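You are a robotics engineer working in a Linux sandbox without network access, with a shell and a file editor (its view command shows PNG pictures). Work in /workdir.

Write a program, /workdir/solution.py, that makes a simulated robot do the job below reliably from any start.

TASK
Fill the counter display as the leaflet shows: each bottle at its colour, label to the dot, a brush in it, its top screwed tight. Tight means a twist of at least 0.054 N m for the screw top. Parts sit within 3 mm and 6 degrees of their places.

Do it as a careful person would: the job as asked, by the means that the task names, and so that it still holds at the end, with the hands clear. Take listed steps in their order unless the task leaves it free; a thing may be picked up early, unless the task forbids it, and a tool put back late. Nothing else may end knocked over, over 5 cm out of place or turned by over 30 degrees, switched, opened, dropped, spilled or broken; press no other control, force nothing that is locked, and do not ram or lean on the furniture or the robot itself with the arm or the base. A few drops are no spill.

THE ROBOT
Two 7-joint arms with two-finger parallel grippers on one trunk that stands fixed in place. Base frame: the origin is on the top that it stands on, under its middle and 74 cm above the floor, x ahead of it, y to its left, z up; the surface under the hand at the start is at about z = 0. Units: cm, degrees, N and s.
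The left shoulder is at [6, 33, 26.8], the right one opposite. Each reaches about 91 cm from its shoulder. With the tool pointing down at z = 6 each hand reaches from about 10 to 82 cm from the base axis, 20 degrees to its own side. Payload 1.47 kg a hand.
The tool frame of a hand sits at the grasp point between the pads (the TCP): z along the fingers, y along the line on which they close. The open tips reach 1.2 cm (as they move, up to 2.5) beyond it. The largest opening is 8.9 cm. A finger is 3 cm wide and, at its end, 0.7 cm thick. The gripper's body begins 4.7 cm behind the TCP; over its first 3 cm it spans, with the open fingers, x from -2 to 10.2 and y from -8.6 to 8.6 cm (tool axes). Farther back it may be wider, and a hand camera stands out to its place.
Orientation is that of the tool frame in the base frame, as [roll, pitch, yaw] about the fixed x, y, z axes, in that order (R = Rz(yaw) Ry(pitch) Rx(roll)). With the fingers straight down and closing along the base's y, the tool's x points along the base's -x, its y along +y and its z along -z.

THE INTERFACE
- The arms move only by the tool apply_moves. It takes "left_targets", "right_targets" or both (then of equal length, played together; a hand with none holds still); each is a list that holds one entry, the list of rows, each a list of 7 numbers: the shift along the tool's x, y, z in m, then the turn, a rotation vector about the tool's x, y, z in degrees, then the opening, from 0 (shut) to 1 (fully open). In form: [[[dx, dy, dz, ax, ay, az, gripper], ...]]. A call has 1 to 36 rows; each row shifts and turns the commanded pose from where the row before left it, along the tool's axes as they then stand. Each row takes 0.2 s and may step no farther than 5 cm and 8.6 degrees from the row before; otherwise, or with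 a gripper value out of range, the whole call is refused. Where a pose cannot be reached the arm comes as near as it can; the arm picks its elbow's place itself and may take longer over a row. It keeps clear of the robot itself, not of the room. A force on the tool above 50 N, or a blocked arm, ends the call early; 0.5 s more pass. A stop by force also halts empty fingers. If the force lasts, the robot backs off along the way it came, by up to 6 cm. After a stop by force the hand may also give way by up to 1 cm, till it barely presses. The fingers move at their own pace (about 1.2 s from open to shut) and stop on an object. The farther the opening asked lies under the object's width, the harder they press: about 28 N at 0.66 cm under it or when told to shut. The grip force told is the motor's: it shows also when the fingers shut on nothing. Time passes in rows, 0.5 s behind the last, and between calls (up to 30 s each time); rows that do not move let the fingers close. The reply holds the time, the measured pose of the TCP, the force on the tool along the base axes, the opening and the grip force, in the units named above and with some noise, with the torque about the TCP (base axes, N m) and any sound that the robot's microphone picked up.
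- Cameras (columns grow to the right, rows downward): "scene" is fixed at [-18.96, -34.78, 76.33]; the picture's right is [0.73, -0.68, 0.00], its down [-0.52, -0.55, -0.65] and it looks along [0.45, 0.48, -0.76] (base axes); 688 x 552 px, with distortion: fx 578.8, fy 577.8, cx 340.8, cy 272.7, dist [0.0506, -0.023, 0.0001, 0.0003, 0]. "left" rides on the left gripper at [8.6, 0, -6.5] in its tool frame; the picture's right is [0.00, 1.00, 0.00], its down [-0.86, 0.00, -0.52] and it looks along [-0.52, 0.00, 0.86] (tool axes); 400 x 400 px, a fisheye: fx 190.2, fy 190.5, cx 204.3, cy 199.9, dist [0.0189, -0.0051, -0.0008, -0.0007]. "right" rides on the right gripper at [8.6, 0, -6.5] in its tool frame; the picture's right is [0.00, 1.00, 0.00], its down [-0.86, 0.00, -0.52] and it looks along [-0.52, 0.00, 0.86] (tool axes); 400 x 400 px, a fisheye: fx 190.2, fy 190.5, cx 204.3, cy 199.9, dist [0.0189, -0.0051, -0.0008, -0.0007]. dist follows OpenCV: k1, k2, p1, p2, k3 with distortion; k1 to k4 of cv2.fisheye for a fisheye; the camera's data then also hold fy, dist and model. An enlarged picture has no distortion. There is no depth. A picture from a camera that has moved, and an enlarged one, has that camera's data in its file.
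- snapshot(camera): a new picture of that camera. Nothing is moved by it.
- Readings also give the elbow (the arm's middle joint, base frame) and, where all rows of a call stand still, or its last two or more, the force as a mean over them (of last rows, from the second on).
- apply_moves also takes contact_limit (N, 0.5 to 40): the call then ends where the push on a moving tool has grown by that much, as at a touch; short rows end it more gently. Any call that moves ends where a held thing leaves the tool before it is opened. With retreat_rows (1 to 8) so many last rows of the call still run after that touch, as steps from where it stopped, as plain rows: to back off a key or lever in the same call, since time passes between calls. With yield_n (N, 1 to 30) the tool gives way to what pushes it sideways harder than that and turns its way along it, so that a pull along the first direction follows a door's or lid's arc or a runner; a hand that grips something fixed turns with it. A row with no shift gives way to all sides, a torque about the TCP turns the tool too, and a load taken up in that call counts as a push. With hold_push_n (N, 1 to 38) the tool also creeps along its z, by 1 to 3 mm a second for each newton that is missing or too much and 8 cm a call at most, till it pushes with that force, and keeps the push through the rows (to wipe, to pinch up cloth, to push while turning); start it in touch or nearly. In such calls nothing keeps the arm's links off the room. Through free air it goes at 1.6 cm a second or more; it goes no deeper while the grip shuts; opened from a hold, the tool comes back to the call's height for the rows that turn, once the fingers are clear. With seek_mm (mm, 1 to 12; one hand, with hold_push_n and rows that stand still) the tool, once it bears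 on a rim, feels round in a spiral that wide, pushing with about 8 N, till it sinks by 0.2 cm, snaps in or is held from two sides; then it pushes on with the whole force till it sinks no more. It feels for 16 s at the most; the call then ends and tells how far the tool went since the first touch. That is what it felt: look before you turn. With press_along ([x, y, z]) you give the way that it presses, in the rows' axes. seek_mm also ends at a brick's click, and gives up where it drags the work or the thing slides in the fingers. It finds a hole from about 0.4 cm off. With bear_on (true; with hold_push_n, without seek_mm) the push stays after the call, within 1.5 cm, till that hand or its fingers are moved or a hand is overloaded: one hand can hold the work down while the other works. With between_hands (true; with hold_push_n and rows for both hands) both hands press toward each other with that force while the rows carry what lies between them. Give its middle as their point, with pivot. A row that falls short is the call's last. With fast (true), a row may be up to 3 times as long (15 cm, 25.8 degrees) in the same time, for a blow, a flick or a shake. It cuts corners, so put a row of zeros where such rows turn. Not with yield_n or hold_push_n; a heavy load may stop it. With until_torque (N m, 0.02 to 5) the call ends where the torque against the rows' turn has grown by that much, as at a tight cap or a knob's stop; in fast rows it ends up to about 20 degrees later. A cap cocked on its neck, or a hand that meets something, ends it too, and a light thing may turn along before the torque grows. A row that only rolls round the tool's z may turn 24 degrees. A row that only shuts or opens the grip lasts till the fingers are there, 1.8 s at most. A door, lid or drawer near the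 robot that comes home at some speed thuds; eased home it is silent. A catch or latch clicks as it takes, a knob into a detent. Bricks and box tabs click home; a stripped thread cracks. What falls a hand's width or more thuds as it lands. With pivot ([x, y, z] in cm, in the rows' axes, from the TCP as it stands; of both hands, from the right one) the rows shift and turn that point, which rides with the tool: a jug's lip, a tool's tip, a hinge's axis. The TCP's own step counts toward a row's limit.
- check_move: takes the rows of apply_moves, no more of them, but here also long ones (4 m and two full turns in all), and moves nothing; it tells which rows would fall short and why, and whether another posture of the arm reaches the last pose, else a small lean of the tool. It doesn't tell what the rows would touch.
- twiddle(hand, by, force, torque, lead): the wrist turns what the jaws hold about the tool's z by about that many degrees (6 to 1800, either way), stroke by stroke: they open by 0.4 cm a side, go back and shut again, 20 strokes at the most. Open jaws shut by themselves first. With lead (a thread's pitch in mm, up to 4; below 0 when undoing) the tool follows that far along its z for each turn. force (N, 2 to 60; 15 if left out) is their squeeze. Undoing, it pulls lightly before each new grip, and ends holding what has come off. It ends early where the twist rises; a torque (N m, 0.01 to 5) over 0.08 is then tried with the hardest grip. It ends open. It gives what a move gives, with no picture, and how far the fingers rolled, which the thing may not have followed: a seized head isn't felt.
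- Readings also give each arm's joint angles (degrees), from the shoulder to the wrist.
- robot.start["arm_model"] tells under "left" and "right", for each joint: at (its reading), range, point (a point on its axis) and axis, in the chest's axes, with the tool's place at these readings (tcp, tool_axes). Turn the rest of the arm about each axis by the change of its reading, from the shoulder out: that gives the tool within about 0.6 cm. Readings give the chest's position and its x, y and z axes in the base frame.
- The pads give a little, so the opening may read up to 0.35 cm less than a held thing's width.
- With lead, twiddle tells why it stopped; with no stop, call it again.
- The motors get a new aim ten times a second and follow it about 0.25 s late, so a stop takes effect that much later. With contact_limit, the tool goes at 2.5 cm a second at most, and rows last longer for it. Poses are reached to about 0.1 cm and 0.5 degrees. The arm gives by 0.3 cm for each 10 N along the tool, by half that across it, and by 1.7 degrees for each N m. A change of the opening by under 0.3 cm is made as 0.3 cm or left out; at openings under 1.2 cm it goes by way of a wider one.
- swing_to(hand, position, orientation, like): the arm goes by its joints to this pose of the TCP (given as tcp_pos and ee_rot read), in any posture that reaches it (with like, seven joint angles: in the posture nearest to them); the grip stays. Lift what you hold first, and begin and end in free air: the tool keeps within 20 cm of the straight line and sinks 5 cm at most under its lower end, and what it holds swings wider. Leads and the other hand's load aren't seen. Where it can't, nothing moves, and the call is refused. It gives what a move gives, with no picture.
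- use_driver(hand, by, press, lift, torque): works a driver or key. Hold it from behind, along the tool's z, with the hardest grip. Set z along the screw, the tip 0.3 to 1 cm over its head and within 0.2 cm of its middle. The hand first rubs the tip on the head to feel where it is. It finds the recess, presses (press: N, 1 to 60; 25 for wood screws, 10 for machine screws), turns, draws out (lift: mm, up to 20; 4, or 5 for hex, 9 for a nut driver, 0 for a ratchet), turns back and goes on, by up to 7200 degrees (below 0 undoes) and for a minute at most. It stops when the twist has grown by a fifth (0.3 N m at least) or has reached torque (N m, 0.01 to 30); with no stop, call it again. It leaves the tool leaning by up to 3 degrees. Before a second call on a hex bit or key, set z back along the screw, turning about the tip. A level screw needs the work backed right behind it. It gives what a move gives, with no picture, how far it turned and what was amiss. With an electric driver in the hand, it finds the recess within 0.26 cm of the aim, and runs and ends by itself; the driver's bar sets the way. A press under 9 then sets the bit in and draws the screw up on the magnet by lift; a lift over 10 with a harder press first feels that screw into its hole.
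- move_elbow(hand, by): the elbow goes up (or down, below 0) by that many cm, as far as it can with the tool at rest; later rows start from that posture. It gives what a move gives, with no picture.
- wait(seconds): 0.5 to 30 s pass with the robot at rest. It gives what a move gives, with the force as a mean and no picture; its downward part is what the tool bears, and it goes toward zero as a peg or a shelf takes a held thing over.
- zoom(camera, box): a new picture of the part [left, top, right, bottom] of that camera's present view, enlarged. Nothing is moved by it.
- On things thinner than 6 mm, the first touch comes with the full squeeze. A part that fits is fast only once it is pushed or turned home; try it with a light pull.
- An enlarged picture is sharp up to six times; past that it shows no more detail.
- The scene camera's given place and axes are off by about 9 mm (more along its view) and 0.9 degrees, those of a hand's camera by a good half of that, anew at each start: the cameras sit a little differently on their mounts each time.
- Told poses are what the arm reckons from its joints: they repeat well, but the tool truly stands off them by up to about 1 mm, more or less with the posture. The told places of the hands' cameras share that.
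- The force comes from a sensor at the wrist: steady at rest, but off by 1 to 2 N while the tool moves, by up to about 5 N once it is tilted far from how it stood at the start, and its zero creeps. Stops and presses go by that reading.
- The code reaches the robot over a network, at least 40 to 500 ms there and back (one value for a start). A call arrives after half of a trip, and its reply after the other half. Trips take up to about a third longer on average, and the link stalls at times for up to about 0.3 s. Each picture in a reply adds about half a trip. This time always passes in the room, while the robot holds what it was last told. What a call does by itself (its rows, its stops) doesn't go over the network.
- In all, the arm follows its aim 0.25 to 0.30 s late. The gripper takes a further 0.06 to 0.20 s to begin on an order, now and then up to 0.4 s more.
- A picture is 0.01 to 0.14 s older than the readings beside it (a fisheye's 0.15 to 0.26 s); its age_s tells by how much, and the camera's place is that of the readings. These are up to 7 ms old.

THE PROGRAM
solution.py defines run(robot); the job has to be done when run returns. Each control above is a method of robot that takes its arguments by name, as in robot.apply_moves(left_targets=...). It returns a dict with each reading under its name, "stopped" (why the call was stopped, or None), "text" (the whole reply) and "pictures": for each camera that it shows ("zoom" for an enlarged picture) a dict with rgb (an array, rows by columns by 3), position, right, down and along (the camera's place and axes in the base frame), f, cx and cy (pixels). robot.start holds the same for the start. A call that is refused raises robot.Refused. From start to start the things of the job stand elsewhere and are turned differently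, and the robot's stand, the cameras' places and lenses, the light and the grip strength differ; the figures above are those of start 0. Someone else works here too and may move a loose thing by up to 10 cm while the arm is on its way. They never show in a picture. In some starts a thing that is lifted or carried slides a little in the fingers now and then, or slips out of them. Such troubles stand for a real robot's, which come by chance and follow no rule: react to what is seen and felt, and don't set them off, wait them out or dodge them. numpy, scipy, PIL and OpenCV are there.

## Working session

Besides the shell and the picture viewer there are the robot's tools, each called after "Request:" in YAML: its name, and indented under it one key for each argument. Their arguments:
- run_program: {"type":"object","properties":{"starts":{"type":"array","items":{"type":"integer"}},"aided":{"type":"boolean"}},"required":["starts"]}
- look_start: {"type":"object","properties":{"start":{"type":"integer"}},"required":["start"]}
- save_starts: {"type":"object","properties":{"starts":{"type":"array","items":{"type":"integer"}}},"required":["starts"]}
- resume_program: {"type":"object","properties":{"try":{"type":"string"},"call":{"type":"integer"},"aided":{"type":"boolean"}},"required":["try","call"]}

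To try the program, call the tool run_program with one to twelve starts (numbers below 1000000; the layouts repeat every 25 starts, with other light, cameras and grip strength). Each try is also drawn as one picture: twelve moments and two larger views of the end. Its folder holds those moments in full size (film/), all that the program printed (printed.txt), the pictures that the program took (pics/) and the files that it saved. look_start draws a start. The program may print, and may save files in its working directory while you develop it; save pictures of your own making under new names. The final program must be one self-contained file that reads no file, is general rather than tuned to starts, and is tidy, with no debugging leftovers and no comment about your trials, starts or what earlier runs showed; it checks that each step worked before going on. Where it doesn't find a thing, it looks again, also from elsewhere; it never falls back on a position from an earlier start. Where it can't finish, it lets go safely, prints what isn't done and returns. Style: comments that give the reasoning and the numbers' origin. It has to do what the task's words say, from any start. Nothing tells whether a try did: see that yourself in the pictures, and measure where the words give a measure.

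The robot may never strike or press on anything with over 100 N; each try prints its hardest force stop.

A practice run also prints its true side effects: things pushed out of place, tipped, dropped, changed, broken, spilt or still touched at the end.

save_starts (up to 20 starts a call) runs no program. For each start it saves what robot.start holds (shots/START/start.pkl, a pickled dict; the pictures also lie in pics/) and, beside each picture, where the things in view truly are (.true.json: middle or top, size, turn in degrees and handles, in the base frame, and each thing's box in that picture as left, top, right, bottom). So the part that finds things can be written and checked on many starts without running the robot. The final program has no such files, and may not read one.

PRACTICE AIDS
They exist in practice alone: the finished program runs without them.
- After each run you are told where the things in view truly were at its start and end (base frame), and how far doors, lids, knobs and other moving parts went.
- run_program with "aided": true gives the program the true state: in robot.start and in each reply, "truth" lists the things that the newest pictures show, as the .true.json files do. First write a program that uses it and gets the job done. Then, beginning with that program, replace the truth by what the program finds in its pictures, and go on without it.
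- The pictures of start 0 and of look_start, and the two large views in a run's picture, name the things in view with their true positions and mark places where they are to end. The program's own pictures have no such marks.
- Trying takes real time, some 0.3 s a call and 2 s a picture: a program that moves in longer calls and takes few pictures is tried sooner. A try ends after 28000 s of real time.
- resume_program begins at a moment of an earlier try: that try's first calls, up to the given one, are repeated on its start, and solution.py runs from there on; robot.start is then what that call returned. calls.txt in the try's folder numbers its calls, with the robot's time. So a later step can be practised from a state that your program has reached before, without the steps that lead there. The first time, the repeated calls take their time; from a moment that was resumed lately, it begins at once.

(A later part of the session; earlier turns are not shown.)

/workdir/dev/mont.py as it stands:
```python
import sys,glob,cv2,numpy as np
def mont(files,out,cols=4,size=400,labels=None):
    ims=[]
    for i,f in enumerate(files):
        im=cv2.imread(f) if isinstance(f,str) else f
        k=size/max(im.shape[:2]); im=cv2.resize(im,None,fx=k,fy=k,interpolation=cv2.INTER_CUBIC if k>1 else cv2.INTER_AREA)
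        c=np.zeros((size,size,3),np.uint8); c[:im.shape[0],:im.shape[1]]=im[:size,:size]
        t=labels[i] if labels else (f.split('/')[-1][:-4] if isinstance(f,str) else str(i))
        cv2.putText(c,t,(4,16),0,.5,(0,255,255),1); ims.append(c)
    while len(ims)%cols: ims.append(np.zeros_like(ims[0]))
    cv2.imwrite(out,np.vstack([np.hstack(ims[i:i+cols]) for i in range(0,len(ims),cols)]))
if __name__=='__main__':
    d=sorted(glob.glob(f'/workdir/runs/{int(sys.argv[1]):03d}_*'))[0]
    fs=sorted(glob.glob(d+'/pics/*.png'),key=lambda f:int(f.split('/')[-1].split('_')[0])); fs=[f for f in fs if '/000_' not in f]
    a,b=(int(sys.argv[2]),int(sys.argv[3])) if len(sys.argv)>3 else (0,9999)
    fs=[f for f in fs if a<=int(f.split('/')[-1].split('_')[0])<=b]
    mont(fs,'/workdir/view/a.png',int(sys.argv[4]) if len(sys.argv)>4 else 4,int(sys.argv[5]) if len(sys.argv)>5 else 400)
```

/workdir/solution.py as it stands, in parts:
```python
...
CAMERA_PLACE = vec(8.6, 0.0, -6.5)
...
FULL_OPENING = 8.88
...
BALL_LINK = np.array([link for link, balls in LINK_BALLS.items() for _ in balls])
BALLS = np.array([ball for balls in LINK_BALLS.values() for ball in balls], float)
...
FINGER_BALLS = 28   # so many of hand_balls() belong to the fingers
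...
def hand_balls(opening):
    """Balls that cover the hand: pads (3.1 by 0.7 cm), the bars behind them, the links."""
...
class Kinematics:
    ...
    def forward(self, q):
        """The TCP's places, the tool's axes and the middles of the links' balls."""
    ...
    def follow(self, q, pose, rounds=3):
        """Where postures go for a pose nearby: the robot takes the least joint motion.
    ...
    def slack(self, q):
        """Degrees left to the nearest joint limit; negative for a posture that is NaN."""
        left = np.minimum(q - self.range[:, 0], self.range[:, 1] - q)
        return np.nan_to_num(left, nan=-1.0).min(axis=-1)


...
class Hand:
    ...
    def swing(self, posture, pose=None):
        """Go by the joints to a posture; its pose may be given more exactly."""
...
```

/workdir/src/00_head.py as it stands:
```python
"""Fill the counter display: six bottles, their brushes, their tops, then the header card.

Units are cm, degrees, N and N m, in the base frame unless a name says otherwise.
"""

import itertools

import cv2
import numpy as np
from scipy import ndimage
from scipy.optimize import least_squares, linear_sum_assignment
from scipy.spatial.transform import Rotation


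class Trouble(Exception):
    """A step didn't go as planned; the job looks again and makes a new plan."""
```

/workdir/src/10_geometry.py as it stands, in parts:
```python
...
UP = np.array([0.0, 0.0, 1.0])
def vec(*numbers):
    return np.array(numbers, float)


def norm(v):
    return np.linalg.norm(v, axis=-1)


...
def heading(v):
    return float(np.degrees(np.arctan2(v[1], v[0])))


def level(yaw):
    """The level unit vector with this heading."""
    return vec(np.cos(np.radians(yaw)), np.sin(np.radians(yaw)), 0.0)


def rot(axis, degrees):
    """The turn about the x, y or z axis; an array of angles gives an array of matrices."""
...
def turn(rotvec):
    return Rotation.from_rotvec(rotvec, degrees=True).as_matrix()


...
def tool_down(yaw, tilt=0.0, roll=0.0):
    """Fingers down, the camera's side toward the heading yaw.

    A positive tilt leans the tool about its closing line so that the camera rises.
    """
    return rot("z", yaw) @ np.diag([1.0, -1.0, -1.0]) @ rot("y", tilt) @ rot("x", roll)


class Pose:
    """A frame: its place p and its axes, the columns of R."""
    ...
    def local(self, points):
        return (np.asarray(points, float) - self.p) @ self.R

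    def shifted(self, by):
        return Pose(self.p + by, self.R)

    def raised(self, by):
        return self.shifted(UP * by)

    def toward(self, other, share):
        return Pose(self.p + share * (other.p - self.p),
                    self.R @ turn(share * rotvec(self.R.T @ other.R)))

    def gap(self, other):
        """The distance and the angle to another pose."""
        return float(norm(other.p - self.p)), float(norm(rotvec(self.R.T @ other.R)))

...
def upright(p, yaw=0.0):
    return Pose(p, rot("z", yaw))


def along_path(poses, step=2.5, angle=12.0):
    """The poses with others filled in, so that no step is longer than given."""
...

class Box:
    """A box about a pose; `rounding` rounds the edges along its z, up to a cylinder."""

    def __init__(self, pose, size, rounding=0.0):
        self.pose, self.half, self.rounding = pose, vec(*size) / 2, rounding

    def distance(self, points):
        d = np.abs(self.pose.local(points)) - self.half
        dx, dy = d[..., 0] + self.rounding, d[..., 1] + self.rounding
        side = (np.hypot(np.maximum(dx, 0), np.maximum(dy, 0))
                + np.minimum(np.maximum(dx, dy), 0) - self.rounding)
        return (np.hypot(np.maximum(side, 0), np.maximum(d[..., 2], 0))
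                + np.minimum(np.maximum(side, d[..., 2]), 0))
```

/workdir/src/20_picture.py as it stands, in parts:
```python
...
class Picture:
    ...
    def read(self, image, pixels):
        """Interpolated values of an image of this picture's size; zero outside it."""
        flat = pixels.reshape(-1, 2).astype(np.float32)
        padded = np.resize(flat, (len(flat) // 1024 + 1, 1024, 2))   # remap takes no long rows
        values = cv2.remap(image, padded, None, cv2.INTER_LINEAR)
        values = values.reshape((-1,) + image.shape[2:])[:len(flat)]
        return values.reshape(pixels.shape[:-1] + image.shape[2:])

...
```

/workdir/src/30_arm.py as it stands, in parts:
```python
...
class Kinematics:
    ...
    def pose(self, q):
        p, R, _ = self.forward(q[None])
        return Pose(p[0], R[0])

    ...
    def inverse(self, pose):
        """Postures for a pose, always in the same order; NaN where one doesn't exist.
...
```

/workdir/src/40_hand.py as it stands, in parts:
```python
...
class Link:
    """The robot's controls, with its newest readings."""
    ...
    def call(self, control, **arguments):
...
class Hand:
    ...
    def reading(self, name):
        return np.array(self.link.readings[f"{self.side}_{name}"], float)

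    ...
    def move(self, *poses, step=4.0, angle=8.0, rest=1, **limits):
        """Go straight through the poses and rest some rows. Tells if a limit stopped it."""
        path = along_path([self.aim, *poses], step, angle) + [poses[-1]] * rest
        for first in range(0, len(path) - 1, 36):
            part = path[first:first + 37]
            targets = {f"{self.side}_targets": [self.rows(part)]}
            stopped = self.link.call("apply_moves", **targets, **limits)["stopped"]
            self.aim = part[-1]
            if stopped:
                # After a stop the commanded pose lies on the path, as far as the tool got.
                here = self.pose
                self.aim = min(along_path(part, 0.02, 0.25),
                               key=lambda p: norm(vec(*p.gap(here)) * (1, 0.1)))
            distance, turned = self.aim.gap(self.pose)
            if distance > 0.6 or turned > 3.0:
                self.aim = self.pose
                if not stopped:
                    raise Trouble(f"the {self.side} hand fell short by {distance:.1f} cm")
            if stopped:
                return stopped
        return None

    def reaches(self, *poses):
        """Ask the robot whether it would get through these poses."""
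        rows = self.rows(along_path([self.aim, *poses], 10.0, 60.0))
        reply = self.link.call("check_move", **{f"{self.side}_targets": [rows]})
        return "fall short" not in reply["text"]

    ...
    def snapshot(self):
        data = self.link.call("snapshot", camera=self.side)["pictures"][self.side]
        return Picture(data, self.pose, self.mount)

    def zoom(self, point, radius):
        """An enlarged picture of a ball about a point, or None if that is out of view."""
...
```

```bash
cd /workdir; cat > dev/e10.py <<'E'
import pickle,time
def run(robot):
    robot.start.setdefault('pictures',{})
    L=Link(robot); t0=time.time()
    for s in('left','right'): L.readings['pictures'].setdefault(s,robot.snapshot(camera=s)['pictures'][s])
    h=Hand(L,'right'); h.asked=0
    yaw=-84.9; D=vec(19.93,-.94,0); s=D+level(yaw+90)*7.49+UP*11.6; S=Pose(s,tool_down(yaw+180)); h.aim=S.raised(2.2)
    def tr():
        t=robot.zoom(camera='right',box=[170,70,236,136])['truth']; return [(x['centre'],x['yaw'],x['tilt']) for x in t if x['name'] in('header card','counter display')]
    def sh(tag,st): print(tag,L.readings['time'],S.local(h.pose.p).round(2),h.reading('ee_rot').tolist(),h.reading('wrist_force'),bool(st),tr())
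    def up(): h.move(h.aim.raised(13.9-h.aim.p[2]),step=.5)
    for dx,dy,dw in[(0,0,0),(.06,0,0),(-.06,0,0),(.12,0,0),(-.12,0,0),(.2,0,0),(-.2,0,0)]:
        P=S@Pose([dx,dy,0],rot('z',dw)); h.move(P.raised(3.2),P.raised(2.1),step=1)
        sh((dx,dy,dw),h.move(P.raised(1),step=.15,contact_limit=3)); up()
    corner=Pose([8,0,11.1])
    for dy,dw in[(0,1),(0,-1),(.06,0),(-.06,0)]:
        C=S@corner@Pose([0,dy,0],rot('z',dw))
        def at(z,tilt,back=0): return (C@Pose([-back,0,0],rot('y',tilt))).raised(z)@corner.inverse()
        h.move(at(3.2,-4,.4),at(2.1,-4,.4),step=1); st=h.move(at(1.1,-4,.4),step=.12,contact_limit=3); sh(('corner',dy,dw),st)
        if not st:
            st=h.move(at(1.1,-4,0),at(1.1,0),step=.1,angle=.5,contact_limit=3); sh('  level',st)
        up()
    for dx,dy in[(.15,.15),(-.1,-.2)]:
        P=S@Pose([dx,dy,0]); h.move(P.raised(3.2),P.raised(1.9),step=1)
        r=L.call('apply_moves',right_targets=[[[0,0,0,0,0,0,0]]*3],hold_push_n=6,seek_mm=4); h.aim=h.pose; sh(('seek',dx,dy),0); print(r['text'].split('\n')[-2:]); up()
    print(time.time()-t0)
E
cat src/00_head.py src/10_geometry.py src/20_picture.py src/30_arm.py src/40_hand.py dev/e10.py > solution.py
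```

```text
(no output)
```

Request:
resume_program:
  try: "013_start13"
  call: 42
  aided: true

```text
start 13: the program ran to its end; ended at 167 s after 54 calls; force stops 0; side effects: bt header is still touched; picture: runs/015_start13/film.png
truly, at the start (base frame, cm): counter display middle [23.2, -0.6, 1.1], turned -85.0 degrees; square bottle middle [12.9, 40.9, 2.5], turned 80.0 degrees; bottle brush insert middle [22.5, -21.0, 3.4], turned -99.0 degrees; square bottle middle [9.7, -12.7, 2.5], turned 169.0 degrees; bottle brush insert middle [22.0, -24.5, 3.4], turned -99.0 degrees; square bottle middle [14.5, 27.6, 2.5], turned -159.0 degrees; bottle brush insert middle [21.4, -27.9, 3.4], turned -99.0 degrees; square bottle middle [21.1, 33.4, 2.5], turned -99.0 degrees; bottle brush insert middle [26.5, -21.6, 3.4], turned -99.0 degrees; square bottle middle [15.7, 34.8, 2.5], turned 4.0 degrees; bottle brush insert middle [25.9, -25.1, 3.4], turned -99.0 degrees; square bottle middle [25.1, -36.4, 2.5], turned -23.0 degrees; bottle brush insert middle [25.4, -28.6, 3.4], turned -99.0 degrees; header card middle [35.6, -29.7, 6.1], turned -88.0 degrees; screw top middle [12.5, 10.0, 1.0], turned 140.0 degrees; screw top middle [12.5, 21.7, 1.7], turned -62.0 degrees
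truly, at the end (base frame, cm): counter display middle [23.2, -0.6, 1.1], turned -85.0 degrees; square bottle middle [12.9, 40.9, 2.5], turned 80.0 degrees; square bottle middle [9.7, -12.7, 2.5], turned 169.0 degrees; square bottle middle [14.5, 27.6, 2.5], turned -159.0 degrees; square bottle middle [21.1, 33.4, 2.5], turned -99.0 degrees; square bottle middle [15.7, 34.8, 2.5], turned 4.0 degrees; header card middle [27.0, -0.5, 7.7], turned -82.0 degrees; screw top middle [34.0, 8.0, 1.7], turned -80.0 degrees; screw top middle [12.5, 21.7, 1.7], turned -62.0 degrees; screw top middle [19.3, 21.4, 1.7], turned -123.0 degrees; screw top middle [31.2, 21.8, 1.0], turned 70.0 degrees; screw top middle [38.5, 14.2, 1.0], turned 15.0 degrees; screw top middle [33.3, 32.5, 1.0], turned -21.0 degrees; brush block middle [24.0, -24.8, 2.5], turned -99.0 degrees; bottling leaflet middle [59.6, 0.8, 13.3], turned -103.0 degrees; header rest middle [35.6, -29.7, 0.9], turned -88.0 degrees
(0, 0, 0) 76.1 [-0.01 -0.13 -1.72] [-179.9, -0.1, 95.1] [0.  0.  0.4] True [([23.2, -0.6, 1.1], -85.0, 0), ([27.3, -0.2, 7.7], -85.0, 0)]
(0.06, 0, 0) 81.2 [ 0.09 -0.11 -1.69] [-179.9, 0.1, 95.0] [-0.2  0.   0.4] True [([23.2, -0.6, 1.1], -85.0, 0), ([27.3, -0.1, 7.7], -85.0, 0)]
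(-0.06, 0, 0) 86.2 [-0.09 -0.1  -1.71] [-179.9, 0.1, 95.0] [ 0.  -0.3  0.6] True [([23.2, -0.6, 1.1], -85.0, 0), ([27.3, -0.3, 7.7], -85.0, 0)]
(0.12, 0, 0) 91.3 [ 0.1  -0.12 -1.7 ] [-179.9, 0.1, 95.0] [-0.2 -0.2  0.6] True [([23.2, -0.6, 1.1], -85.0, 0), ([27.2, -0.1, 7.7], -85.0, 0)]
(-0.12, 0, 0) 96.5 [-0.14 -0.09 -1.68] [-179.9, 0.1, 95.0] [-0.3 -0.1  0.6] True [([23.2, -0.6, 1.1], -85.0, 0), ([27.3, -0.4, 7.7], -85.0, 0)]
(0.2, 0, 0) 101.5 [ 0.16 -0.11 -1.69] [-179.9, 0.1, 95.0] [-0.1 -0.1  0.7] True [([23.2, -0.6, 1.1], -85.0, 0), ([27.3, -0.1, 7.7], -85.0, 0)]
(-0.2, 0, 0) 106.6 [-0.2  -0.11 -1.69] [-179.9, 0.1, 95.0] [-0.1 -0.5  0.5] True [([23.2, -0.6, 1.1], -85.0, 0), ([27.3, -0.4, 7.7], -85.0, 0)]
('corner', 0, 1) 111.4 [ 0.4  -0.27 -2.48] [-179.9, 3.7, 94.2] [-0.2  0.   0.3] True [([23.2, -0.6, 1.1], -85.0, 0), ([27.1, -0.2, 8.2], -86.0, 4)]
('corner', 0, -1) 116.2 [ 0.38 -0.02 -2.52] [-179.9, 4.1, 96.1] [ 0.  -0.3  0.3] True [([23.2, -0.6, 1.1], -85.0, 0), ([27.4, -0.2, 8.2], -84.0, 4)]
('corner', 0.06, 0) 120.8 [ 0.42 -0.07 -2.51] [-179.9, 4.0, 95.4] [-0.1 -0.1  0.7] True [([23.2, -0.6, 1.1], -85.0, 0), ([27.3, -0.2, 8.2], -85.0, 4)]
('corner', -0.06, 0) 125.5 [ 0.43 -0.18 -2.5 ] [-179.9, 4.0, 95.4] [-0.1  0.1  0.3] True [([23.2, -0.6, 1.1], -85.0, 0), ([27.2, -0.2, 8.2], -85.0, 4)]
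('seek', 0.15, 0.15) 145.6 [-0.28 -0.   -1.39] [179.6, -2.4, 95.3] [-0.1 -2.3  7.2] False [([23.2, -0.6, 1.1], -85.0, 0), ([27.4, -0.1, 7.1], -85.0, 4)]
['chest position: [-0.01, 0.0, 26.79]', 'chest axes: [[1.0, 0.0, 0.0001], [0.0, 1.0, 0.0], [-0.0001, 0.0, 1.0]]']
('seek', -0.1, -0.2) 165.8 [-0.12 -0.25 -1.96] [179.3, 0.8, 98.3] [1.2 0.  7.5] False [([23.2, -0.6, 1.1], -85.0, 0), ([27.3, -0.4, 7.7], -82.0, 1)]
['chest position: [-0.01, 0.0, 26.79]', 'chest axes: [[1.0, 0.0, 0.0001], [0.0, 1.0, 0.0], [-0.0001, 0.0, 1.0]]']
52.13459348678589
```

```bash
cd /workdir; python3 - <<'E'
s=open('/workdir/src/40_hand.py').read()
old=s[s.index("            distance, turned = self.aim.gap(self.pose)\n            if distance > 0.6"):s.index("    def reaches(")]
new='''            distance, turned = self.aim.gap(self.pose)
            # The commanded pose isn't told and drifts from the sum of the rows, while the
            # measured one sticks some 0.03 cm off it: halfway between them is the best guess.
            astray = distance > 0.6 or turned > 3.0
            self.aim = self.aim.toward(self.pose, 1.0 if astray else 0.5)
            if stopped:
                return stopped
            if astray:
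                raise Trouble(f"the {self.side} hand fell short by {distance:.1f} cm")
        return None

'''
s=s.replace(old,new); open('/workdir/src/40_hand.py','w').write(s)
s=open('/workdir/dev/e10.py').read()
s=s.replace("h.aim=S.raised(2.2)","h.move(S.raised(3))")
s=s[:s.index("    for dx,dy in[(.15,.15)")]+"    print(time.time()-t0)\n"
s=s.replace("[(0,1),(0,-1),(.06,0),(-.06,0)]","[(0,.7),(0,-.7),(.04,0),(-.04,0),(.08,0),(-.08,0),(0,1.5)]")
open('/workdir/dev/e10.py','w').write(s)
E
cat src/00_head.py src/10_geometry.py src/20_picture.py src/30_arm.py src/40_hand.py dev/e10.py > solution.py
```

```text
(no output)
```

Request:
resume_program:
  try: "013_start13"
  call: 42
  aided: true

```text
start 13: the program ran to its end; ended at 145 s after 63 calls; force stops 0; side effects: bt header is still touched; picture: runs/016_start13/film.png
truly, at the start (base frame, cm): counter display middle [23.2, -0.6, 1.1], turned -85.0 degrees; square bottle middle [12.9, 40.9, 2.5], turned 80.0 degrees; bottle brush insert middle [22.5, -21.0, 3.4], turned -99.0 degrees; square bottle middle [9.7, -12.7, 2.5], turned 169.0 degrees; bottle brush insert middle [22.0, -24.5, 3.4], turned -99.0 degrees; square bottle middle [14.5, 27.6, 2.5], turned -159.0 degrees; bottle brush insert middle [21.4, -27.9, 3.4], turned -99.0 degrees; square bottle middle [21.1, 33.4, 2.5], turned -99.0 degrees; bottle brush insert middle [26.5, -21.6, 3.4], turned -99.0 degrees; square bottle middle [15.7, 34.8, 2.5], turned 4.0 degrees; bottle brush insert middle [25.9, -25.1, 3.4], turned -99.0 degrees; square bottle middle [25.1, -36.4, 2.5], turned -23.0 degrees; bottle brush insert middle [25.4, -28.6, 3.4], turned -99.0 degrees; header card middle [35.6, -29.7, 6.1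], turned -88.0 degrees; screw top middle [12.5, 10.0, 1.0], turned 140.0 degrees; screw top middle [12.5, 21.7, 1.7], turned -62.0 degrees
truly, at the end (base frame, cm): counter display middle [23.2, -0.6, 1.1], turned -85.0 degrees; square bottle middle [12.9, 40.9, 2.5], turned 80.0 degrees; square bottle middle [9.7, -12.7, 2.5], turned 169.0 degrees; square bottle middle [14.5, 27.6, 2.5], turned -159.0 degrees; square bottle middle [21.1, 33.4, 2.5], turned -99.0 degrees; square bottle middle [15.7, 34.8, 2.5], turned 4.0 degrees; header card middle [27.2, -0.3, 8.0], turned -86.0 degrees; screw top middle [34.0, 8.0, 1.7], turned -80.0 degrees; screw top middle [12.5, 21.7, 1.7], turned -62.0 degrees; screw top middle [19.3, 21.4, 1.7], turned -123.0 degrees; screw top middle [31.2, 21.8, 1.0], turned 70.0 degrees; screw top middle [38.5, 14.2, 1.0], turned 15.0 degrees; screw top middle [33.3, 32.5, 1.0], turned -21.0 degrees; brush block middle [24.0, -24.8, 2.5], turned -99.0 degrees; bottling leaflet middle [59.6, 0.8, 13.3], turned -103.0 degrees; header rest middle [35.6, -29.7, 0.9], turned -88.0 degrees
(0, 0, 0) 76.5 [-0.03 -0.   -2.03] [179.7, -0.2, 95.1] [-0.1 -0.6  0.4] True [([23.2, -0.6, 1.1], -85.0, 0), ([27.4, -0.2, 7.6], -85.0, 0)]
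(0.06, 0, 0) 80.7 [ 0.02  0.01 -2.1 ] [-179.9, 0.3, 95.1] [-0.2 -0.2  0.7] True [([23.2, -0.6, 1.1], -85.0, 0), ([27.4, -0.2, 7.7], -85.0, 0)]
(-0.06, 0, 0) 85.0 [-0.02 -0.04 -2.11] [-179.8, 0.0, 95.1] [-0.1 -0.1  0.8] True [([23.2, -0.6, 1.1], -85.0, 0), ([27.3, -0.2, 7.7], -85.0, 0)]
(0.12, 0, 0) 89.2 [ 0.07  0.02 -2.05] [179.8, -0.2, 95.1] [-0.3 -0.3  0.6] True [([23.2, -0.6, 1.1], -85.0, 0), ([27.4, -0.1, 7.7], -85.0, 0)]
(-0.12, 0, 0) 94.8 [-0.1   0.03 -1.01] [-179.8, -0.1, 95.1] [-0.1 -0.1 -0.2] False [([23.2, -0.6, 1.1], -85.0, 0), ([27.4, -0.3, 6.6], -85.0, 0)]
(0.2, 0, 0) 99.5 [ 0.19  0.01 -2.06] [179.8, -0.1, 95.1] [-0.2 -0.4  0.1] True [([23.2, -0.6, 1.1], -85.0, 0), ([27.4, 0.0, 7.7], -85.0, 0)]
(-0.2, 0, 0) 103.9 [-0.19 -0.04 -2.1 ] [-179.7, 0.1, 95.1] [-0.4 -0.3  0.8] True [([23.2, -0.6, 1.1], -85.0, 0), ([27.3, -0.4, 7.7], -85.0, 0)]
('corner', 0, 0.7) 108.3 [ 0.43 -0.01 -2.57] [179.7, 3.9, 94.3] [0.  0.  0.4] True [([23.2, -0.6, 1.1], -85.0, 0), ([27.4, -0.2, 8.2], -86.0, 4)]
('corner', 0, -0.7) 114.1 [ 0.37  0.02 -1.55] [179.8, 4.1, 95.7] [-0.5  0.3  0.5] False [([23.2, -0.6, 1.1], -85.0, 0), ([27.4, -0.3, 7.2], -85.0, 4)]
  level 116.3 [ 0.63  0.04 -1.51] [179.9, 4.4, 95.8] [-0.8 -0.8  0.2] True [([23.2, -0.6, 1.1], -85.0, 0), ([27.4, 0.0, 7.1], -84.0, 4)]
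('corner', 0.04, 0) 121.0 [ 0.4   0.07 -2.59] [-179.9, 3.9, 94.8] [-0.2 -0.4  0.5] True [([23.2, -0.6, 1.1], -85.0, 0), ([27.4, -0.2, 8.2], -85.0, 4)]
('corner', -0.04, 0) 126.8 [ 0.39 -0.11 -1.58] [-180.0, 4.2, 95.2] [ 0.   0.1 -0.2] False [([23.2, -0.6, 1.1], -85.0, 0), ([27.3, -0.2, 7.2], -85.0, 4)]
  level 129.4 [ 0.72 -0.1  -1.56] [-180.0, 3.8, 95.1] [ 0.3 -0.8  0. ] True [([23.2, -0.6, 1.1], -85.0, 0), ([27.3, 0.1, 7.2], -85.0, 4)]
('corner', 0.08, 0) 134.0 [ 0.42  0.09 -2.59] [180.0, 3.5, 95.1] [0.  0.2 0.4] True [([23.2, -0.6, 1.1], -85.0, 0), ([27.5, -0.2, 8.2], -85.0, 4)]
('corner', -0.08, 0) 138.4 [ 0.42 -0.14 -2.66] [179.9, 3.9, 95.1] [0. 0. 1.] True [([23.2, -0.6, 1.1], -85.0, 0), ([27.3, -0.2, 8.3], -85.0, 4)]
('corner', 0, 1.5) 143.1 [ 0.4  -0.19 -2.4 ] [-179.8, 4.2, 93.5] [0.4 0.  0.3] True [([23.2, -0.6, 1.1], -85.0, 0), ([27.2, -0.3, 8.0], -86.0, 4)]
39.170833349227905
```

```bash
cd /workdir; python3 - <<'E'
s=open('/workdir/src/10_geometry.py').read()
s=s[:s.index("class Box:")]+'''def grid(*axes):
    """All points with these x, y and z values, indexed in that order."""
    return np.stack(np.meshgrid(*axes, indexing="ij"), axis=-1).astype(float)


class Solids:
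    """Boxes as (pose, size, rounding); the rounding of their upright edges makes cylinders."""

    def __init__(self, boxes):
        self.axes = np.hstack([pose.R for pose, _, _ in boxes])
        self.offset = np.hstack([pose.p @ pose.R for pose, _, _ in boxes])
        self.half = np.array([size for _, size, _ in boxes], float) / 2
        self.rounding = np.array([rounding for _, _, rounding in boxes], float)

    def distance(self, points):
        """From each point to the nearest box; negative inside one."""
        local = points @ self.axes - self.offset
        d = np.abs(local.reshape(points.shape[:-1] + self.half.shape)) - self.half
        dx, dy, dz = d[..., 0] + self.rounding, d[..., 1] + self.rounding, d[..., 2]
        side = (np.sqrt(np.maximum(dx, 0) ** 2 + np.maximum(dy, 0) ** 2)
                + np.minimum(np.maximum(dx, dy), 0) - self.rounding)
        return (np.sqrt(np.maximum(side, 0) ** 2 + np.maximum(dz, 0) ** 2)
                + np.minimum(np.maximum(side, dz), 0)).min(axis=-1)


'''
open('/workdir/src/10_geometry.py','w').write(s)
E
cat > src/15_things.py <<'E'
# ======================================================================================
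# The things of the job. Their sizes were measured in enlarged pictures.
# ======================================================================================

# Each thing's frame has its origin under its middle and z along its upright axis. A
# bottle's label and the card's print face -y. The display's origin lies under the middle
# of its row of dots, which runs along x; the pockets and the slot lie behind it, at +y.
DISPLAY_TOP = 2.2
DOT_RADIUS = 0.9
DOTS = vec(*[(5.0 * (k - 2.5), 0.0, DISPLAY_TOP) for k in range(6)])
POCKETS = DOTS + (0.0, 3.2, -1.0)   # the middles of their floors
SLOT = vec(0.0, 7.5, 0.6)
RACK_TOP = 5.0
RACK_HOLES = vec(*[(3.5 * i, 4.0 * j, 0.8) for i in (-1, 0, 1) for j in (-0.5, 0.5)])

BOTTLE_WIDTH, BOTTLE_HEIGHT = 2.8, 4.9
TOP_WIDTH, TOP_LENGTH = 1.9, 3.4
HEAD_WIDTH, BRUSH_LENGTH = 1.2, 5.2
CARD_LENGTH, CARD_THICKNESS, CARD_HEIGHT = 16.0, 0.2, 11.0

# Boxes as (middle, size, rounding of the upright edges).
SHAPES = {
    "display": [((0, 3.3, 1.1), (32, 10, DISPLAY_TOP), 0)],
    "rack": [((0, 0, 2.5), (11.5, 8, RACK_TOP), 0)],
    "rest": [((0, 0, 0.9), (18, 4, 1.8), 0)],
    "card": [((0, 0, 5.5), (CARD_LENGTH, CARD_THICKNESS, CARD_HEIGHT), 0)],
    "bottle": [((0, 0, 1.85), (BOTTLE_WIDTH, BOTTLE_WIDTH, 3.7), 0.3),
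               ((0, 0, 4.3), (1.4, 1.4, 1.2), 0.7)],
    "brush": [((0, 0, 4.7), (HEAD_WIDTH, HEAD_WIDTH, 1.0), 0.6),
              ((0, 0, 2.1), (0.4, 0.4, 4.2), 0.2)],
    "top": [((0, 0, 1.7), (TOP_WIDTH, TOP_WIDTH, TOP_LENGTH), 0.95)],
}

# Balls (x, y, z, radius) that cover a thing while it is carried.
LOAD_BALLS = {
    "card": [(x, 0, z, 1.0) for x in np.linspace(-7.3, 7.3, 7) for z in (0.8, 4, 7, 10.2)],
    "bottle": [(0, 0, 1.7, 2.3), (0, 0, 4.2, 0.9)],
    "brush": [(0, 0, z, 0.6) for z in (0.5, 2, 3.4, 4.7)],
    "top": [(0, 0, 1.0, 1.3), (0, 0, 2.4, 1.3)],
}


class Thing:
    def __init__(self, kind, pose):
        self.kind, self.pose = kind, pose

    def boxes(self):
        return [(self.pose @ Pose(middle), size, rounding)
                for middle, size, rounding in SHAPES[self.kind]]

    @property
    def middle(self):
        return self.pose.at(SHAPES[self.kind][0][0])


E
cat > src/50_room.py <<'E'
# ======================================================================================
# The room, and ways through it
# ======================================================================================

# The robot's own fixed parts: the post with its plate, pole and head, and for each arm
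# a flange, a column and the plugs behind it.
POLE = Pose((0, 0, 11), rot("y", -16.7))
FIXTURES = [(Pose((0, 0, 2)), (10, 10, 4), 5), (Pose((0, 0, 6)), (8, 8, 5), 4),
            (Pose((-2, 0, 9.3)), (18, 5.6, 3.6), 0), (POLE @ Pose((0, 0, 35)), (3.4, 3.4, 72), 1.7),
            (Pose((-20, 0, 81)), (16, 16, 12), 0)]
for _y in (-33, 33):
    FIXTURES += [(Pose((6, _y, 0.5)), (12.7, 12.7, 1.0), 6.35),
                 (Pose((6, _y, 8)), (9.4, 9.4, 16), 4.7), (Pose((-1, _y, 3)), (7, 5, 4), 1)]

# The air to leave round each part. The links get most: the robot picks its elbow's place.
FINGER_AIR, BODY_AIR, LINK_AIR, ROBOT_AIR, WALL_AIR = 0.1, 0.5, 2.0, 0.6, 1.5
TRAVEL_AIR = 1.5    # added on the way from one place to another
HIGHEST_THING = 12.0


class Room:
    """What is known to be in the hands' way."""

    def __init__(self, hands):
        self.hands, self.things = hands, []
        # Nothing is assumed about the room beyond the part of the top that was seen.
        self.sides = [-52.0, 52.0]
        self.furniture = None   # a Furniture, once it has been mapped

    def all(self, kind):
        return [thing for thing in self.things if thing.kind == kind]

    def other(self, hand):
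        return next(other for other in self.hands if other is not hand)

    def parking(self, hand, work):
        """A posture out of the other hand's way: the arm stands up over its base.

        The shoulder is broad, so it turns its narrow side to work that is close by.
        """
        to_work = hand.arm.mirror @ (work - hand.arm.shoulder)
        posture = vec(0, -25, 0, 55, 0, 35, 0)
        parked = np.abs(hand.posture - posture)[1:].max() < 20
        posture[0] = hand.posture[0] if parked else np.clip(hand.posture[0], -90, 90)
        if norm(to_work[:2]) < 28:
            narrow = np.clip(heading(to_work), -170, 170)
            if not parked or abs(narrow - posture[0]) > 12:
                posture[0] = narrow
        return hand.posture if parked and posture[0] == hand.posture[0] else posture

    def distance(self, points, solids):
        """From points to the top, the walls, the furniture and the given solids."""
        x, y, z = np.moveaxis(points, -1, 0)
        d = np.minimum(z, np.minimum(y - self.sides[0], self.sides[1] - y) - WALL_AIR)
        if self.furniture is None:
            d = np.minimum(d, np.minimum(z - 20, np.maximum(40 - x, z - 28)))
        else:
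            d = np.minimum(d, self.furniture.distance(points))
        low = z < HIGHEST_THING + 10
        if solids is not None and low.any():
            d[low] = np.minimum(d[low], solids.distance(points[low]))
        return d


class Obstacles:
    """The room as one arm meets it, with the other arm in a given posture."""

    fixtures = Solids(FIXTURES)

    def __init__(self, room, hand, other_posture, skip=()):
        self.room, self.hand, self.arm = room, hand, hand.arm
        boxes = [box for thing in room.things if thing not in skip and thing is not hand.load
                 for box in thing.boxes()]
        self.solids = Solids(boxes) if boxes else None
        other = room.other(hand)
        tcp, R, links = other.arm.forward(other_posture[None])
        balls = hand_balls(FULL_OPENING)[FINGER_BALLS // 2 - 5:]
        self.other = (np.vstack([links[0], Pose(tcp[0], R[0]).at(balls[:, :3])]),
                      np.concatenate([BALLS[:, 3], balls[:, 3] + 2.0]))

    @staticmethod
    def between(points, radii, others, other_radii):
        square = (np.sum(points ** 2, axis=-1)[..., None] - 2 * points @ others.swapaxes(-1, -2)
                  + np.sum(others ** 2, axis=-1)[..., None, :])
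        return (np.sqrt(np.abs(square)) - radii[:, None] - other_radii).min(axis=(-1, -2))

    def around(self, points, radii, air):
        """The least spare air of each set of balls, toward all but this arm's own links."""
        room = (self.room.distance(points, self.solids) - radii - air).min(axis=-1)
        robot = np.minimum((self.fixtures.distance(points) - radii).min(axis=-1) + 0.4,
                           self.between(points, radii, *self.other))
        return np.minimum(room, robot - ROBOT_AIR)

    def hand_spare(self, tcp, R, balls):
        points = tcp[:, None] + balls[:, :3] @ R.swapaxes(1, 2)
        air = np.full(len(balls), BODY_AIR)
        air[:FINGER_BALLS] = FINGER_AIR
        return self.around(points, balls[:, 3], air), points

    def arm_spare(self, q, balls):
        """The spare air in each posture; below zero, something is too close."""
        tcp, R, links = self.arm.forward(q)
        spare, points = self.hand_spare(tcp, R, balls)
        moving = BALL_LINK >= 3
        spare = np.minimum(spare, self.around(links[:, moving], BALLS[moving, 3], LINK_AIR))
        ends = [(points, balls[:, 3], 4), (links[:, BALL_LINK == 6], BALLS[BALL_LINK == 6, 3], 3),
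                (links[:, BALL_LINK == 5], BALLS[BALL_LINK == 5, 3], 1)]
        for middles, radii, last_link in ends:
            inner = BALL_LINK <= last_link
            own = self.between(middles, radii, links[:, inner], BALLS[inner, 3])
            spare = np.minimum(spare, own - ROBOT_AIR)
        return spare

    def postures(self, poses, balls):
        """Costs and first postures, the best first, that lead straight through the poses."""
        path = along_path(poses, 3.0, 20.0)
        spare, _ = self.hand_spare(np.array([pose.p for pose in path]),
                                   np.array([pose.R for pose in path]), balls)
        if spare.min() < 0:
            return []
        first = self.arm.inverse(poses[0])
        first = first[self.arm.slack(first) > 3]
        # An upright elbow (third and fifth joint near zero) keeps the arm over the things
        # and clear of the post; a straight wrist or arm makes the joints race.
        cost = (np.abs(first[:, [2, 4]]).sum(axis=1) / 120 + np.abs(first[:, 0]) / 400
                + np.abs(first - self.hand.posture).max(axis=1) / 500
                + np.maximum(25 - np.abs(first[:, 5]), 0) / 10
                + np.maximum(50 - first[:, 3], 0) / 10)
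        alive, q = np.arange(len(first)), first
        least = np.full(len(first), 1.5)
        for pose in path:
            if not len(alive):
                return []
            reached = self.arm.follow(q, pose)
            fine = (self.arm.slack(reached) > 2) & (np.abs(reached - q).max(axis=1) < 30)
            alive, q = alive[fine], reached[fine]
            if len(alive):
                least[alive] = np.minimum(least[alive], self.arm_spare(q, balls))
                cost[alive] += np.maximum(10 - self.arm.slack(q), 0) / (10 * len(path))
                alive, q = alive[least[alive] >= 0], q[least[alive] >= 0]
        cost += (1.5 - least) * 0.8
        return [(cost[i], first[i]) for i in alive[np.argsort(cost[alive])]]

    def route(self, goal, balls, keep_up=None):
        """Postures that lead from the present one to the goal by straight joint moves.

        keep_up is a direction in the tool frame that has to stay about upright.
        """
        start = self.hand.posture
        ends = np.array([start, goal])
        end_places, end_axes, _ = self.arm.forward(ends)
        end_spares = self.arm_spare(ends, balls) - 0.1
        lean = 0.0 if keep_up is None else min(0.9, (end_axes @ keep_up)[:, 2].min() - 0.05)

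        def is_free(a, b):
            q = np.linspace(a, b, int(np.abs(b - a)[:6].max() / 2 + abs(b - a)[6] / 6) + 3)
            tcp, R, _ = self.arm.forward(q)
            if keep_up is not None and (R @ keep_up)[:, 2].min() < lean:
                return False
            # Near either end the way can't be roomier than that end itself.
            need = (end_spares + 0.1 * norm(tcp[:, None] - end_places)).min(axis=1)
            need = np.minimum(need, TRAVEL_AIR)
            return all((self.arm_spare(q[part], balls) >= need[part]).all()
                       for part in (np.s_[::5], np.s_[:]))

        def lifted(q, by):
            pose = self.arm.pose(q).shifted(by)
            if keep_up is not None and lean > 0.5:
                now = pose.R @ keep_up
                pose.R = turn(np.degrees(np.cross(now, UP))) @ pose.R
            return self.arm.follow(q[None], pose, 8)[0]

        if is_free(start, goal):
            return [goal]
        # Two trees grow from the ends, first just upward and then ever more at random.
        random = np.random.default_rng(0)
        trees = [[[start]], [[goal]]]
        for attempt in range(400):
            side = attempt % 2
            if attempt < 8:
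                via = lifted(ends[side], UP * (5, 10, 16, 24)[attempt // 2])
            else:
                spread = min(attempt / 2, 50)
                via = start + random.uniform(-0.1, 1.1) * (goal - start)
                via = lifted(via + random.normal(0, spread, 7), UP * random.uniform(0, 15))
            if self.arm.slack(via) < 3 or self.arm_spare(via[None], balls)[0] < 0:
                continue
            links = [next((branch for branch in sorted(tree, key=lambda b: (
                len(b) * 40 + norm(b[-1] - via)))[:3] if is_free(branch[-1], via)), None)
                for tree in trees]
            if all(links):
                way = links[0] + [via] + links[1][::-1]
                for i in range(len(way) - 2, 0, -1):
                    if is_free(way[i - 1], way[i + 1]):
                        del way[i]
                return way[1:]
            for tree, branch in zip(trees, links):
                if branch:
                    tree.append(branch + [via])
        return None


class Mover:
    """Takes a hand to a posture, after the other arm has got out of the way."""

    def __init__(self, room):
        self.room = room

    def obstacles(self, hand, work, skip=()):
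        return Obstacles(self.room, hand, self.room.parking(self.room.other(hand), work), skip)

    @staticmethod
    def balls(hand):
        balls = hand_balls(hand.asked if hand.load is None else hand.opening)
        if hand.load is None:
            return balls
        load = vec(*LOAD_BALLS[hand.load.kind])
        return np.vstack([balls, np.c_[hand.hold.at(load[:, :3]), load[:, 3]]])

    def travel(self, hand, goal, pose=None):
        obstacles = Obstacles(self.room, hand, self.room.other(hand).posture)
        is_open_bottle = hand.load is not None and hand.load.kind == "bottle"
        way = obstacles.route(goal, self.balls(hand), hand.hold.R[:, 2] if is_open_bottle else None)
        if way is None:
            raise Trouble(f"there is no free way for the {hand.side} arm")
        for a, b in zip([hand.posture] + way, way):
            # Short swings, which the robot takes as they are instead of finding its own.
            for count in itertools.count(1):
                q = np.linspace(a, b, 4 * count + 1)
                tcp = hand.arm.forward(q)[0]
                bulge = tcp[2::4] - (tcp[:-1:4] + tcp[4::4]) / 2
                if norm(bulge).max() < 8 and bulge[:, 2].min() > -2:
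                    break
            for posture in q[4:-1:4]:
                hand.swing(posture)
            hand.swing(b, pose if b is way[-1] else None)

    def park(self, hand, work):
        posture = self.room.parking(hand, work)
        if np.abs(posture - hand.posture).max() > 1:
            self.travel(hand, posture)

    def go(self, hand, posture, pose, work):
        self.park(self.room.other(hand), work)
        self.travel(hand, posture, pose)


E
cat > dev/e11.py <<'E'
import pickle,time
def run(robot):
    t0=time.time(); L=Link(robot); H=[Hand(L,s) for s in('left','right')]; room=Room(H); M=Mover(room); log=[]
    oc=L.call
    def call(c,**a): L.last=oc(c,**a); return L.last
    L.call=call
    for h in H:
        if h.pose.p[2]<33: h.move(h.pose.raised(33-h.pose.p[2]))
    for h,s in zip(H,(1,-1)):
        for x,y in[(30,0),(44,18),(28,38),(12,16)]:
            c=vec(x,s*y,38); t=time.process_time()
            ob=M.obstacles(h,c); opts=[]
            for yaw in range(0,360,45):
                R=tool_down(yaw,8); P=Pose(c-R@CAMERA_PLACE,R); o=ob.postures([P],M.balls(h))
                if o: opts.append((o[0][0],o[0][1],P))
            if not opts: print('none',c); continue
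            _,q,P=min(opts,key=lambda o:o[0])
            try: M.go(h,q,P,c)
            except Trouble as e: print(e); continue
            h.move(P); p=h.snapshot(); log.append((h.side,L.last['pictures'][h.side],{k:v for k,v in L.readings.items() if k not in('pictures','text')},L.last.get('truth')))
            print(h.side,c,q.round(0),round(time.process_time()-t,2),L.readings['time'])
    pickle.dump(log,open('log.pkl','wb')); print(t0,time.time())
E
cat src/00* src/1* src/20* src/30* src/40* src/50* dev/e11.py > solution.py; python3 -c "import solution"
```

```text
(no output)
```

Request:
run_program:
  starts: [0,5,21]
  aided: true

```text
start 0: the program ran to its end; ended at 48 s after 34 calls; force stops 0; side effects: none; picture: runs/017_start0/film.png
truly, at the start (base frame, cm): counter display middle [27.2, 20.8, 1.1], turned -135.0 degrees; square bottle middle [25.1, 67.2, 2.5], turned -108.0 degrees; bottle brush insert middle [19.5, -2.2, 3.4], turned -57.0 degrees; square bottle middle [0.6, -14.2, 2.5], turned -24.0 degrees; bottle brush insert middle [21.4, -5.2, 3.4], turned -57.0 degrees; square bottle middle [38.0, 52.0, 2.5], turned -110.0 degrees; bottle brush insert middle [23.3, -8.1, 3.4], turned -57.0 degrees; square bottle middle [11.8, 56.5, 2.5], turned -119.0 degrees; bottle brush insert middle [22.9, -0.1, 3.4], turned -57.0 degrees; square bottle middle [43.8, 57.1, 2.5], turned 94.0 degrees; bottle brush insert middle [24.8, -3.0, 3.4], turned -57.0 degrees; square bottle middle [17.6, -14.8, 2.5], turned -111.0 degrees; bottle brush insert middle [26.6, -6.0, 3.4], turned -57.0 degrees; header card middle [37.8, -7.2, 6.1], turned -87.0 degrees; screw top middle [13.1, 43.3, 1.7], turned -76.0 degrees; screw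 top middle [21.1, 50.8, 1.0], turned 136.0 degrees
truly, at the end (base frame, cm): counter display middle [27.2, 20.8, 1.1], turned -135.0 degrees; square bottle middle [25.1, 67.2, 2.5], turned -108.0 degrees; bottle brush insert middle [19.5, -2.2, 3.4], turned -57.0 degrees; square bottle middle [0.6, -14.2, 2.5], turned -24.0 degrees; bottle brush insert middle [21.4, -5.2, 3.4], turned -57.0 degrees; square bottle middle [38.0, 52.0, 2.5], turned -110.0 degrees; bottle brush insert middle [23.3, -8.1, 3.4], turned -57.0 degrees; square bottle middle [11.8, 56.5, 2.5], turned -119.0 degrees; bottle brush insert middle [22.9, -0.1, 3.4], turned -57.0 degrees; square bottle middle [43.8, 57.1, 2.5], turned 94.0 degrees; bottle brush insert middle [24.8, -3.0, 3.4], turned -57.0 degrees; square bottle middle [17.6, -14.8, 2.5], turned -111.0 degrees; bottle brush insert middle [26.6, -6.0, 3.4], turned -57.0 degrees; header card middle [37.8, -7.2, 6.1], turned -87.0 degrees; screw top middle [13.1, 43.3, 1.7], turned -76.0 degrees; screw top middle [21.1, 50.8, 1.0], turned 136.0 degrees
left [30.  0. 38.] [ 42. -30.   1. 134.   6.  71. -49.] 0.06 11.3
left [44. 18. 38.] [ 21. -34.   6. 137.   0.  70.  26.] 0.05 14.9
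left [28. 38. 38.] [ -2. -71.   6. 152.   0.  93.  45.] 0.07 20.3
left [12. 16. 38.] [   2.  -68.   14.  148.   20.  104. -124.] 0.08 25.7
swing_to was refused: it found no way there; nothing moved
right [ 44. -18.  38.] [ 21. -34.   6. 137.   0.  70.  26.] 0.05 36.6
right [ 28. -38.  38.] [ -2. -71.   6. 152.  -0.  93.  45.] 0.07 42.0
right [ 12. -16.  38.] [   2.  -68.   14.  148.   20.  104. -124.] 0.07 47.3
1798394329.6866717 1798394346.3650465

start 5: the program ran to its end; ended at 52 s after 36 calls; force stops 0; side effects: none; picture: runs/017_start5/film.png
truly, at the start (base frame, cm): counter display middle [16.5, 16.2, 1.1], turned 19.0 degrees; bottle brush insert middle [16.4, -7.6, 3.4], turned -96.0 degrees; square bottle middle [-5.0, -9.9, 2.5], turned 55.0 degrees; bottle brush insert middle [16.0, -11.1, 3.4], turned -96.0 degrees; square bottle middle [21.1, 48.4, 2.5], turned 55.0 degrees; bottle brush insert middle [15.7, -14.6, 3.4], turned -96.0 degrees; bottle brush insert middle [20.4, -8.0, 3.4], turned -96.0 degrees; square bottle middle [27.0, 56.4, 2.5], turned -173.0 degrees; bottle brush insert middle [20.0, -11.5, 3.4], turned -96.0 degrees; square bottle middle [16.2, -28.7, 2.5], turned -150.0 degrees; bottle brush insert middle [19.6, -15.0, 3.4], turned -96.0 degrees; header card middle [30.5, -11.5, 6.1], turned -71.0 degrees; screw top middle [18.1, 39.5, 1.7], turned -109.0 degrees; screw top middle [24.9, 32.4, 1.0], turned 74.0 degrees; screw top middle [26.2, 48.6, 1.0], turned -65.0 degrees; screw top middle [17.2, 31.0, 1.0], turned 46.0 degrees
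truly, at the end (base frame, cm): counter display middle [16.5, 16.2, 1.1], turned 19.0 degrees; bottle brush insert middle [16.4, -7.6, 3.4], turned -96.0 degrees; square bottle middle [-5.0, -9.9, 2.5], turned 55.0 degrees; bottle brush insert middle [16.0, -11.1, 3.4], turned -96.0 degrees; square bottle middle [21.1, 48.4, 2.5], turned 55.0 degrees; bottle brush insert middle [15.7, -14.6, 3.4], turned -96.0 degrees; bottle brush insert middle [20.4, -8.0, 3.4], turned -96.0 degrees; square bottle middle [27.0, 56.4, 2.5], turned -173.0 degrees; bottle brush insert middle [20.0, -11.5, 3.4], turned -96.0 degrees; square bottle middle [16.2, -28.7, 2.5], turned -150.0 degrees; bottle brush insert middle [19.6, -15.0, 3.4], turned -96.0 degrees; header card middle [30.5, -11.5, 6.1], turned -71.0 degrees; screw top middle [18.1, 39.5, 1.7], turned -109.0 degrees; screw top middle [24.9, 32.4, 1.0], turned 74.0 degrees; screw top middle [26.2, 48.6, 1.0], turned -65.0 degrees; screw top middle [17.2, 31.0, 1.0], turned 46.0 degrees
left [30.  0. 38.] [ 42. -30.   1. 134.   6.  71. -49.] 0.06 10.8
left [44. 18. 38.] [ 21. -34.   6. 137.  -0.  70.  26.] 0.04 14.3
left [28. 38. 38.] [ -2. -71.   6. 152.  -0.  93.  45.] 0.06 18.8
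left [12. 16. 38.] [   2.  -68.   14.  148.   20.  104. -124.] 0.08 24.2
right [30.  0. 38.] [ 42. -30.   1. 134.   6.  71. -49.] 0.11 37.2
right [ 44. -18.  38.] [ 21. -34.   6. 137.  -0.  70.  26.] 0.04 40.8
right [ 28. -38.  38.] [ -2. -71.   6. 152.   0.  93.  45.] 0.07 46.3
right [ 12. -16.  38.] [   2.  -68.   14.  148.   20.  104. -124.] 0.08 51.6
1798394328.6872737 1798394345.7329187

start 21: the program ran to its end; ended at 60 s after 38 calls; force stops 0; side effects: none; picture: runs/017_start21/film.png
truly, at the start (base frame, cm): counter display middle [23.5, 20.0, 1.1], turned -90.0 degrees; square bottle middle [13.8, 57.0, 2.5], turned -101.0 degrees; bottle brush insert middle [10.0, 0.8, 3.4], turned -99.0 degrees; square bottle middle [17.5, -16.8, 2.5], turned -148.0 degrees; bottle brush insert middle [9.4, -2.7, 3.4], turned -99.0 degrees; square bottle middle [19.2, 56.3, 2.5], turned -82.0 degrees; bottle brush insert middle [8.9, -6.2, 3.4], turned -99.0 degrees; square bottle middle [18.0, 50.1, 2.5], turned 24.0 degrees; bottle brush insert middle [13.9, 0.2, 3.4], turned -99.0 degrees; square bottle middle [34.0, 61.6, 2.5], turned -10.0 degrees; bottle brush insert middle [13.4, -3.3, 3.4], turned -99.0 degrees; square bottle middle [32.1, -13.1, 2.5], turned -68.0 degrees; bottle brush insert middle [12.9, -6.8, 3.4], turned -99.0 degrees; header card middle [41.4, 4.6, 6.1], turned -105.0 degrees; screw top middle [8.0, 23.3, 1.0], turned -79.0 degrees; screw top middle [3.3, 41.2, 1.0], turned -87.0 degrees
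truly, at the end (base frame, cm): counter display middle [23.5, 20.0, 1.1], turned -90.0 degrees; square bottle middle [13.8, 57.0, 2.5], turned -101.0 degrees; bottle brush insert middle [10.0, 0.8, 3.4], turned -99.0 degrees; square bottle middle [17.5, -16.8, 2.5], turned -148.0 degrees; bottle brush insert middle [9.4, -2.7, 3.4], turned -99.0 degrees; square bottle middle [19.2, 56.3, 2.5], turned -82.0 degrees; bottle brush insert middle [8.9, -6.2, 3.4], turned -99.0 degrees; square bottle middle [18.0, 50.1, 2.5], turned 24.0 degrees; bottle brush insert middle [13.9, 0.2, 3.4], turned -99.0 degrees; square bottle middle [34.0, 61.6, 2.5], turned -10.0 degrees; bottle brush insert middle [13.4, -3.3, 3.4], turned -99.0 degrees; square bottle middle [32.1, -13.1, 2.5], turned -68.0 degrees; bottle brush insert middle [12.9, -6.8, 3.4], turned -99.0 degrees; header card middle [41.4, 4.6, 6.1], turned -105.0 degrees; screw top middle [8.0, 23.3, 1.0], turned -79.0 degrees; screw top middle [38.0, 31.0, 1.0], turned -133.0 degrees
left [30.  0. 38.] [ 42. -30.   1. 134.   6.  71. -49.] 0.06 12.1
left [44. 18. 38.] [ 21. -34.   6. 137.  -0.  70.  26.] 0.04 16.1
left [28. 38. 38.] [ -2. -71.   6. 152.  -0.  93.  45.] 0.07 22.3
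left [12. 16. 38.] [   2.  -68.   14.  148.   20.  104. -124.] 0.08 28.1
right [30.  0. 38.] [ 42. -30.   1. 134.   6.  71. -49.] 0.12 41.9
right [ 44. -18.  38.] [ 21. -34.   6. 137.   0.  70.  26.] 0.05 47.3
right [ 28. -38.  38.] [ -2. -71.   6. 152.  -0.  93.  45.] 0.07 53.4
right [ 12. -16.  38.] [   2.  -68.   14.  148.   20.  104. -124.] 0.08 59.2
1798394329.0849168 1798394348.6816182
```

```bash
cd /workdir; sed -n 14,26p runs/017_start0/calls.txt; python3 - <<'E'
import sys; sys.path.insert(0,'dev')
from mont import mont
import glob
fs=[]
for s in(0,21): fs+=[f for f in sorted(glob.glob(f'runs/017_start{s}/pics/*.png')) if '/000_' not in f]
mont(fs,'view/a.png',5,400)
E
```

```text
14 20.3 s apply_moves
15 20.4 s snapshot
16 24.6 s swing_to
17 25.7 s apply_moves
18 25.8 s snapshot
19 27.9 s swing_to
20 29.9 s swing_to
21 32.0 s swing_to
22 33.8 s swing_to
23 35.6 s swing_to
24 36.6 s apply_moves
25 36.8 s snapshot
26 38.2 s swing_to
```

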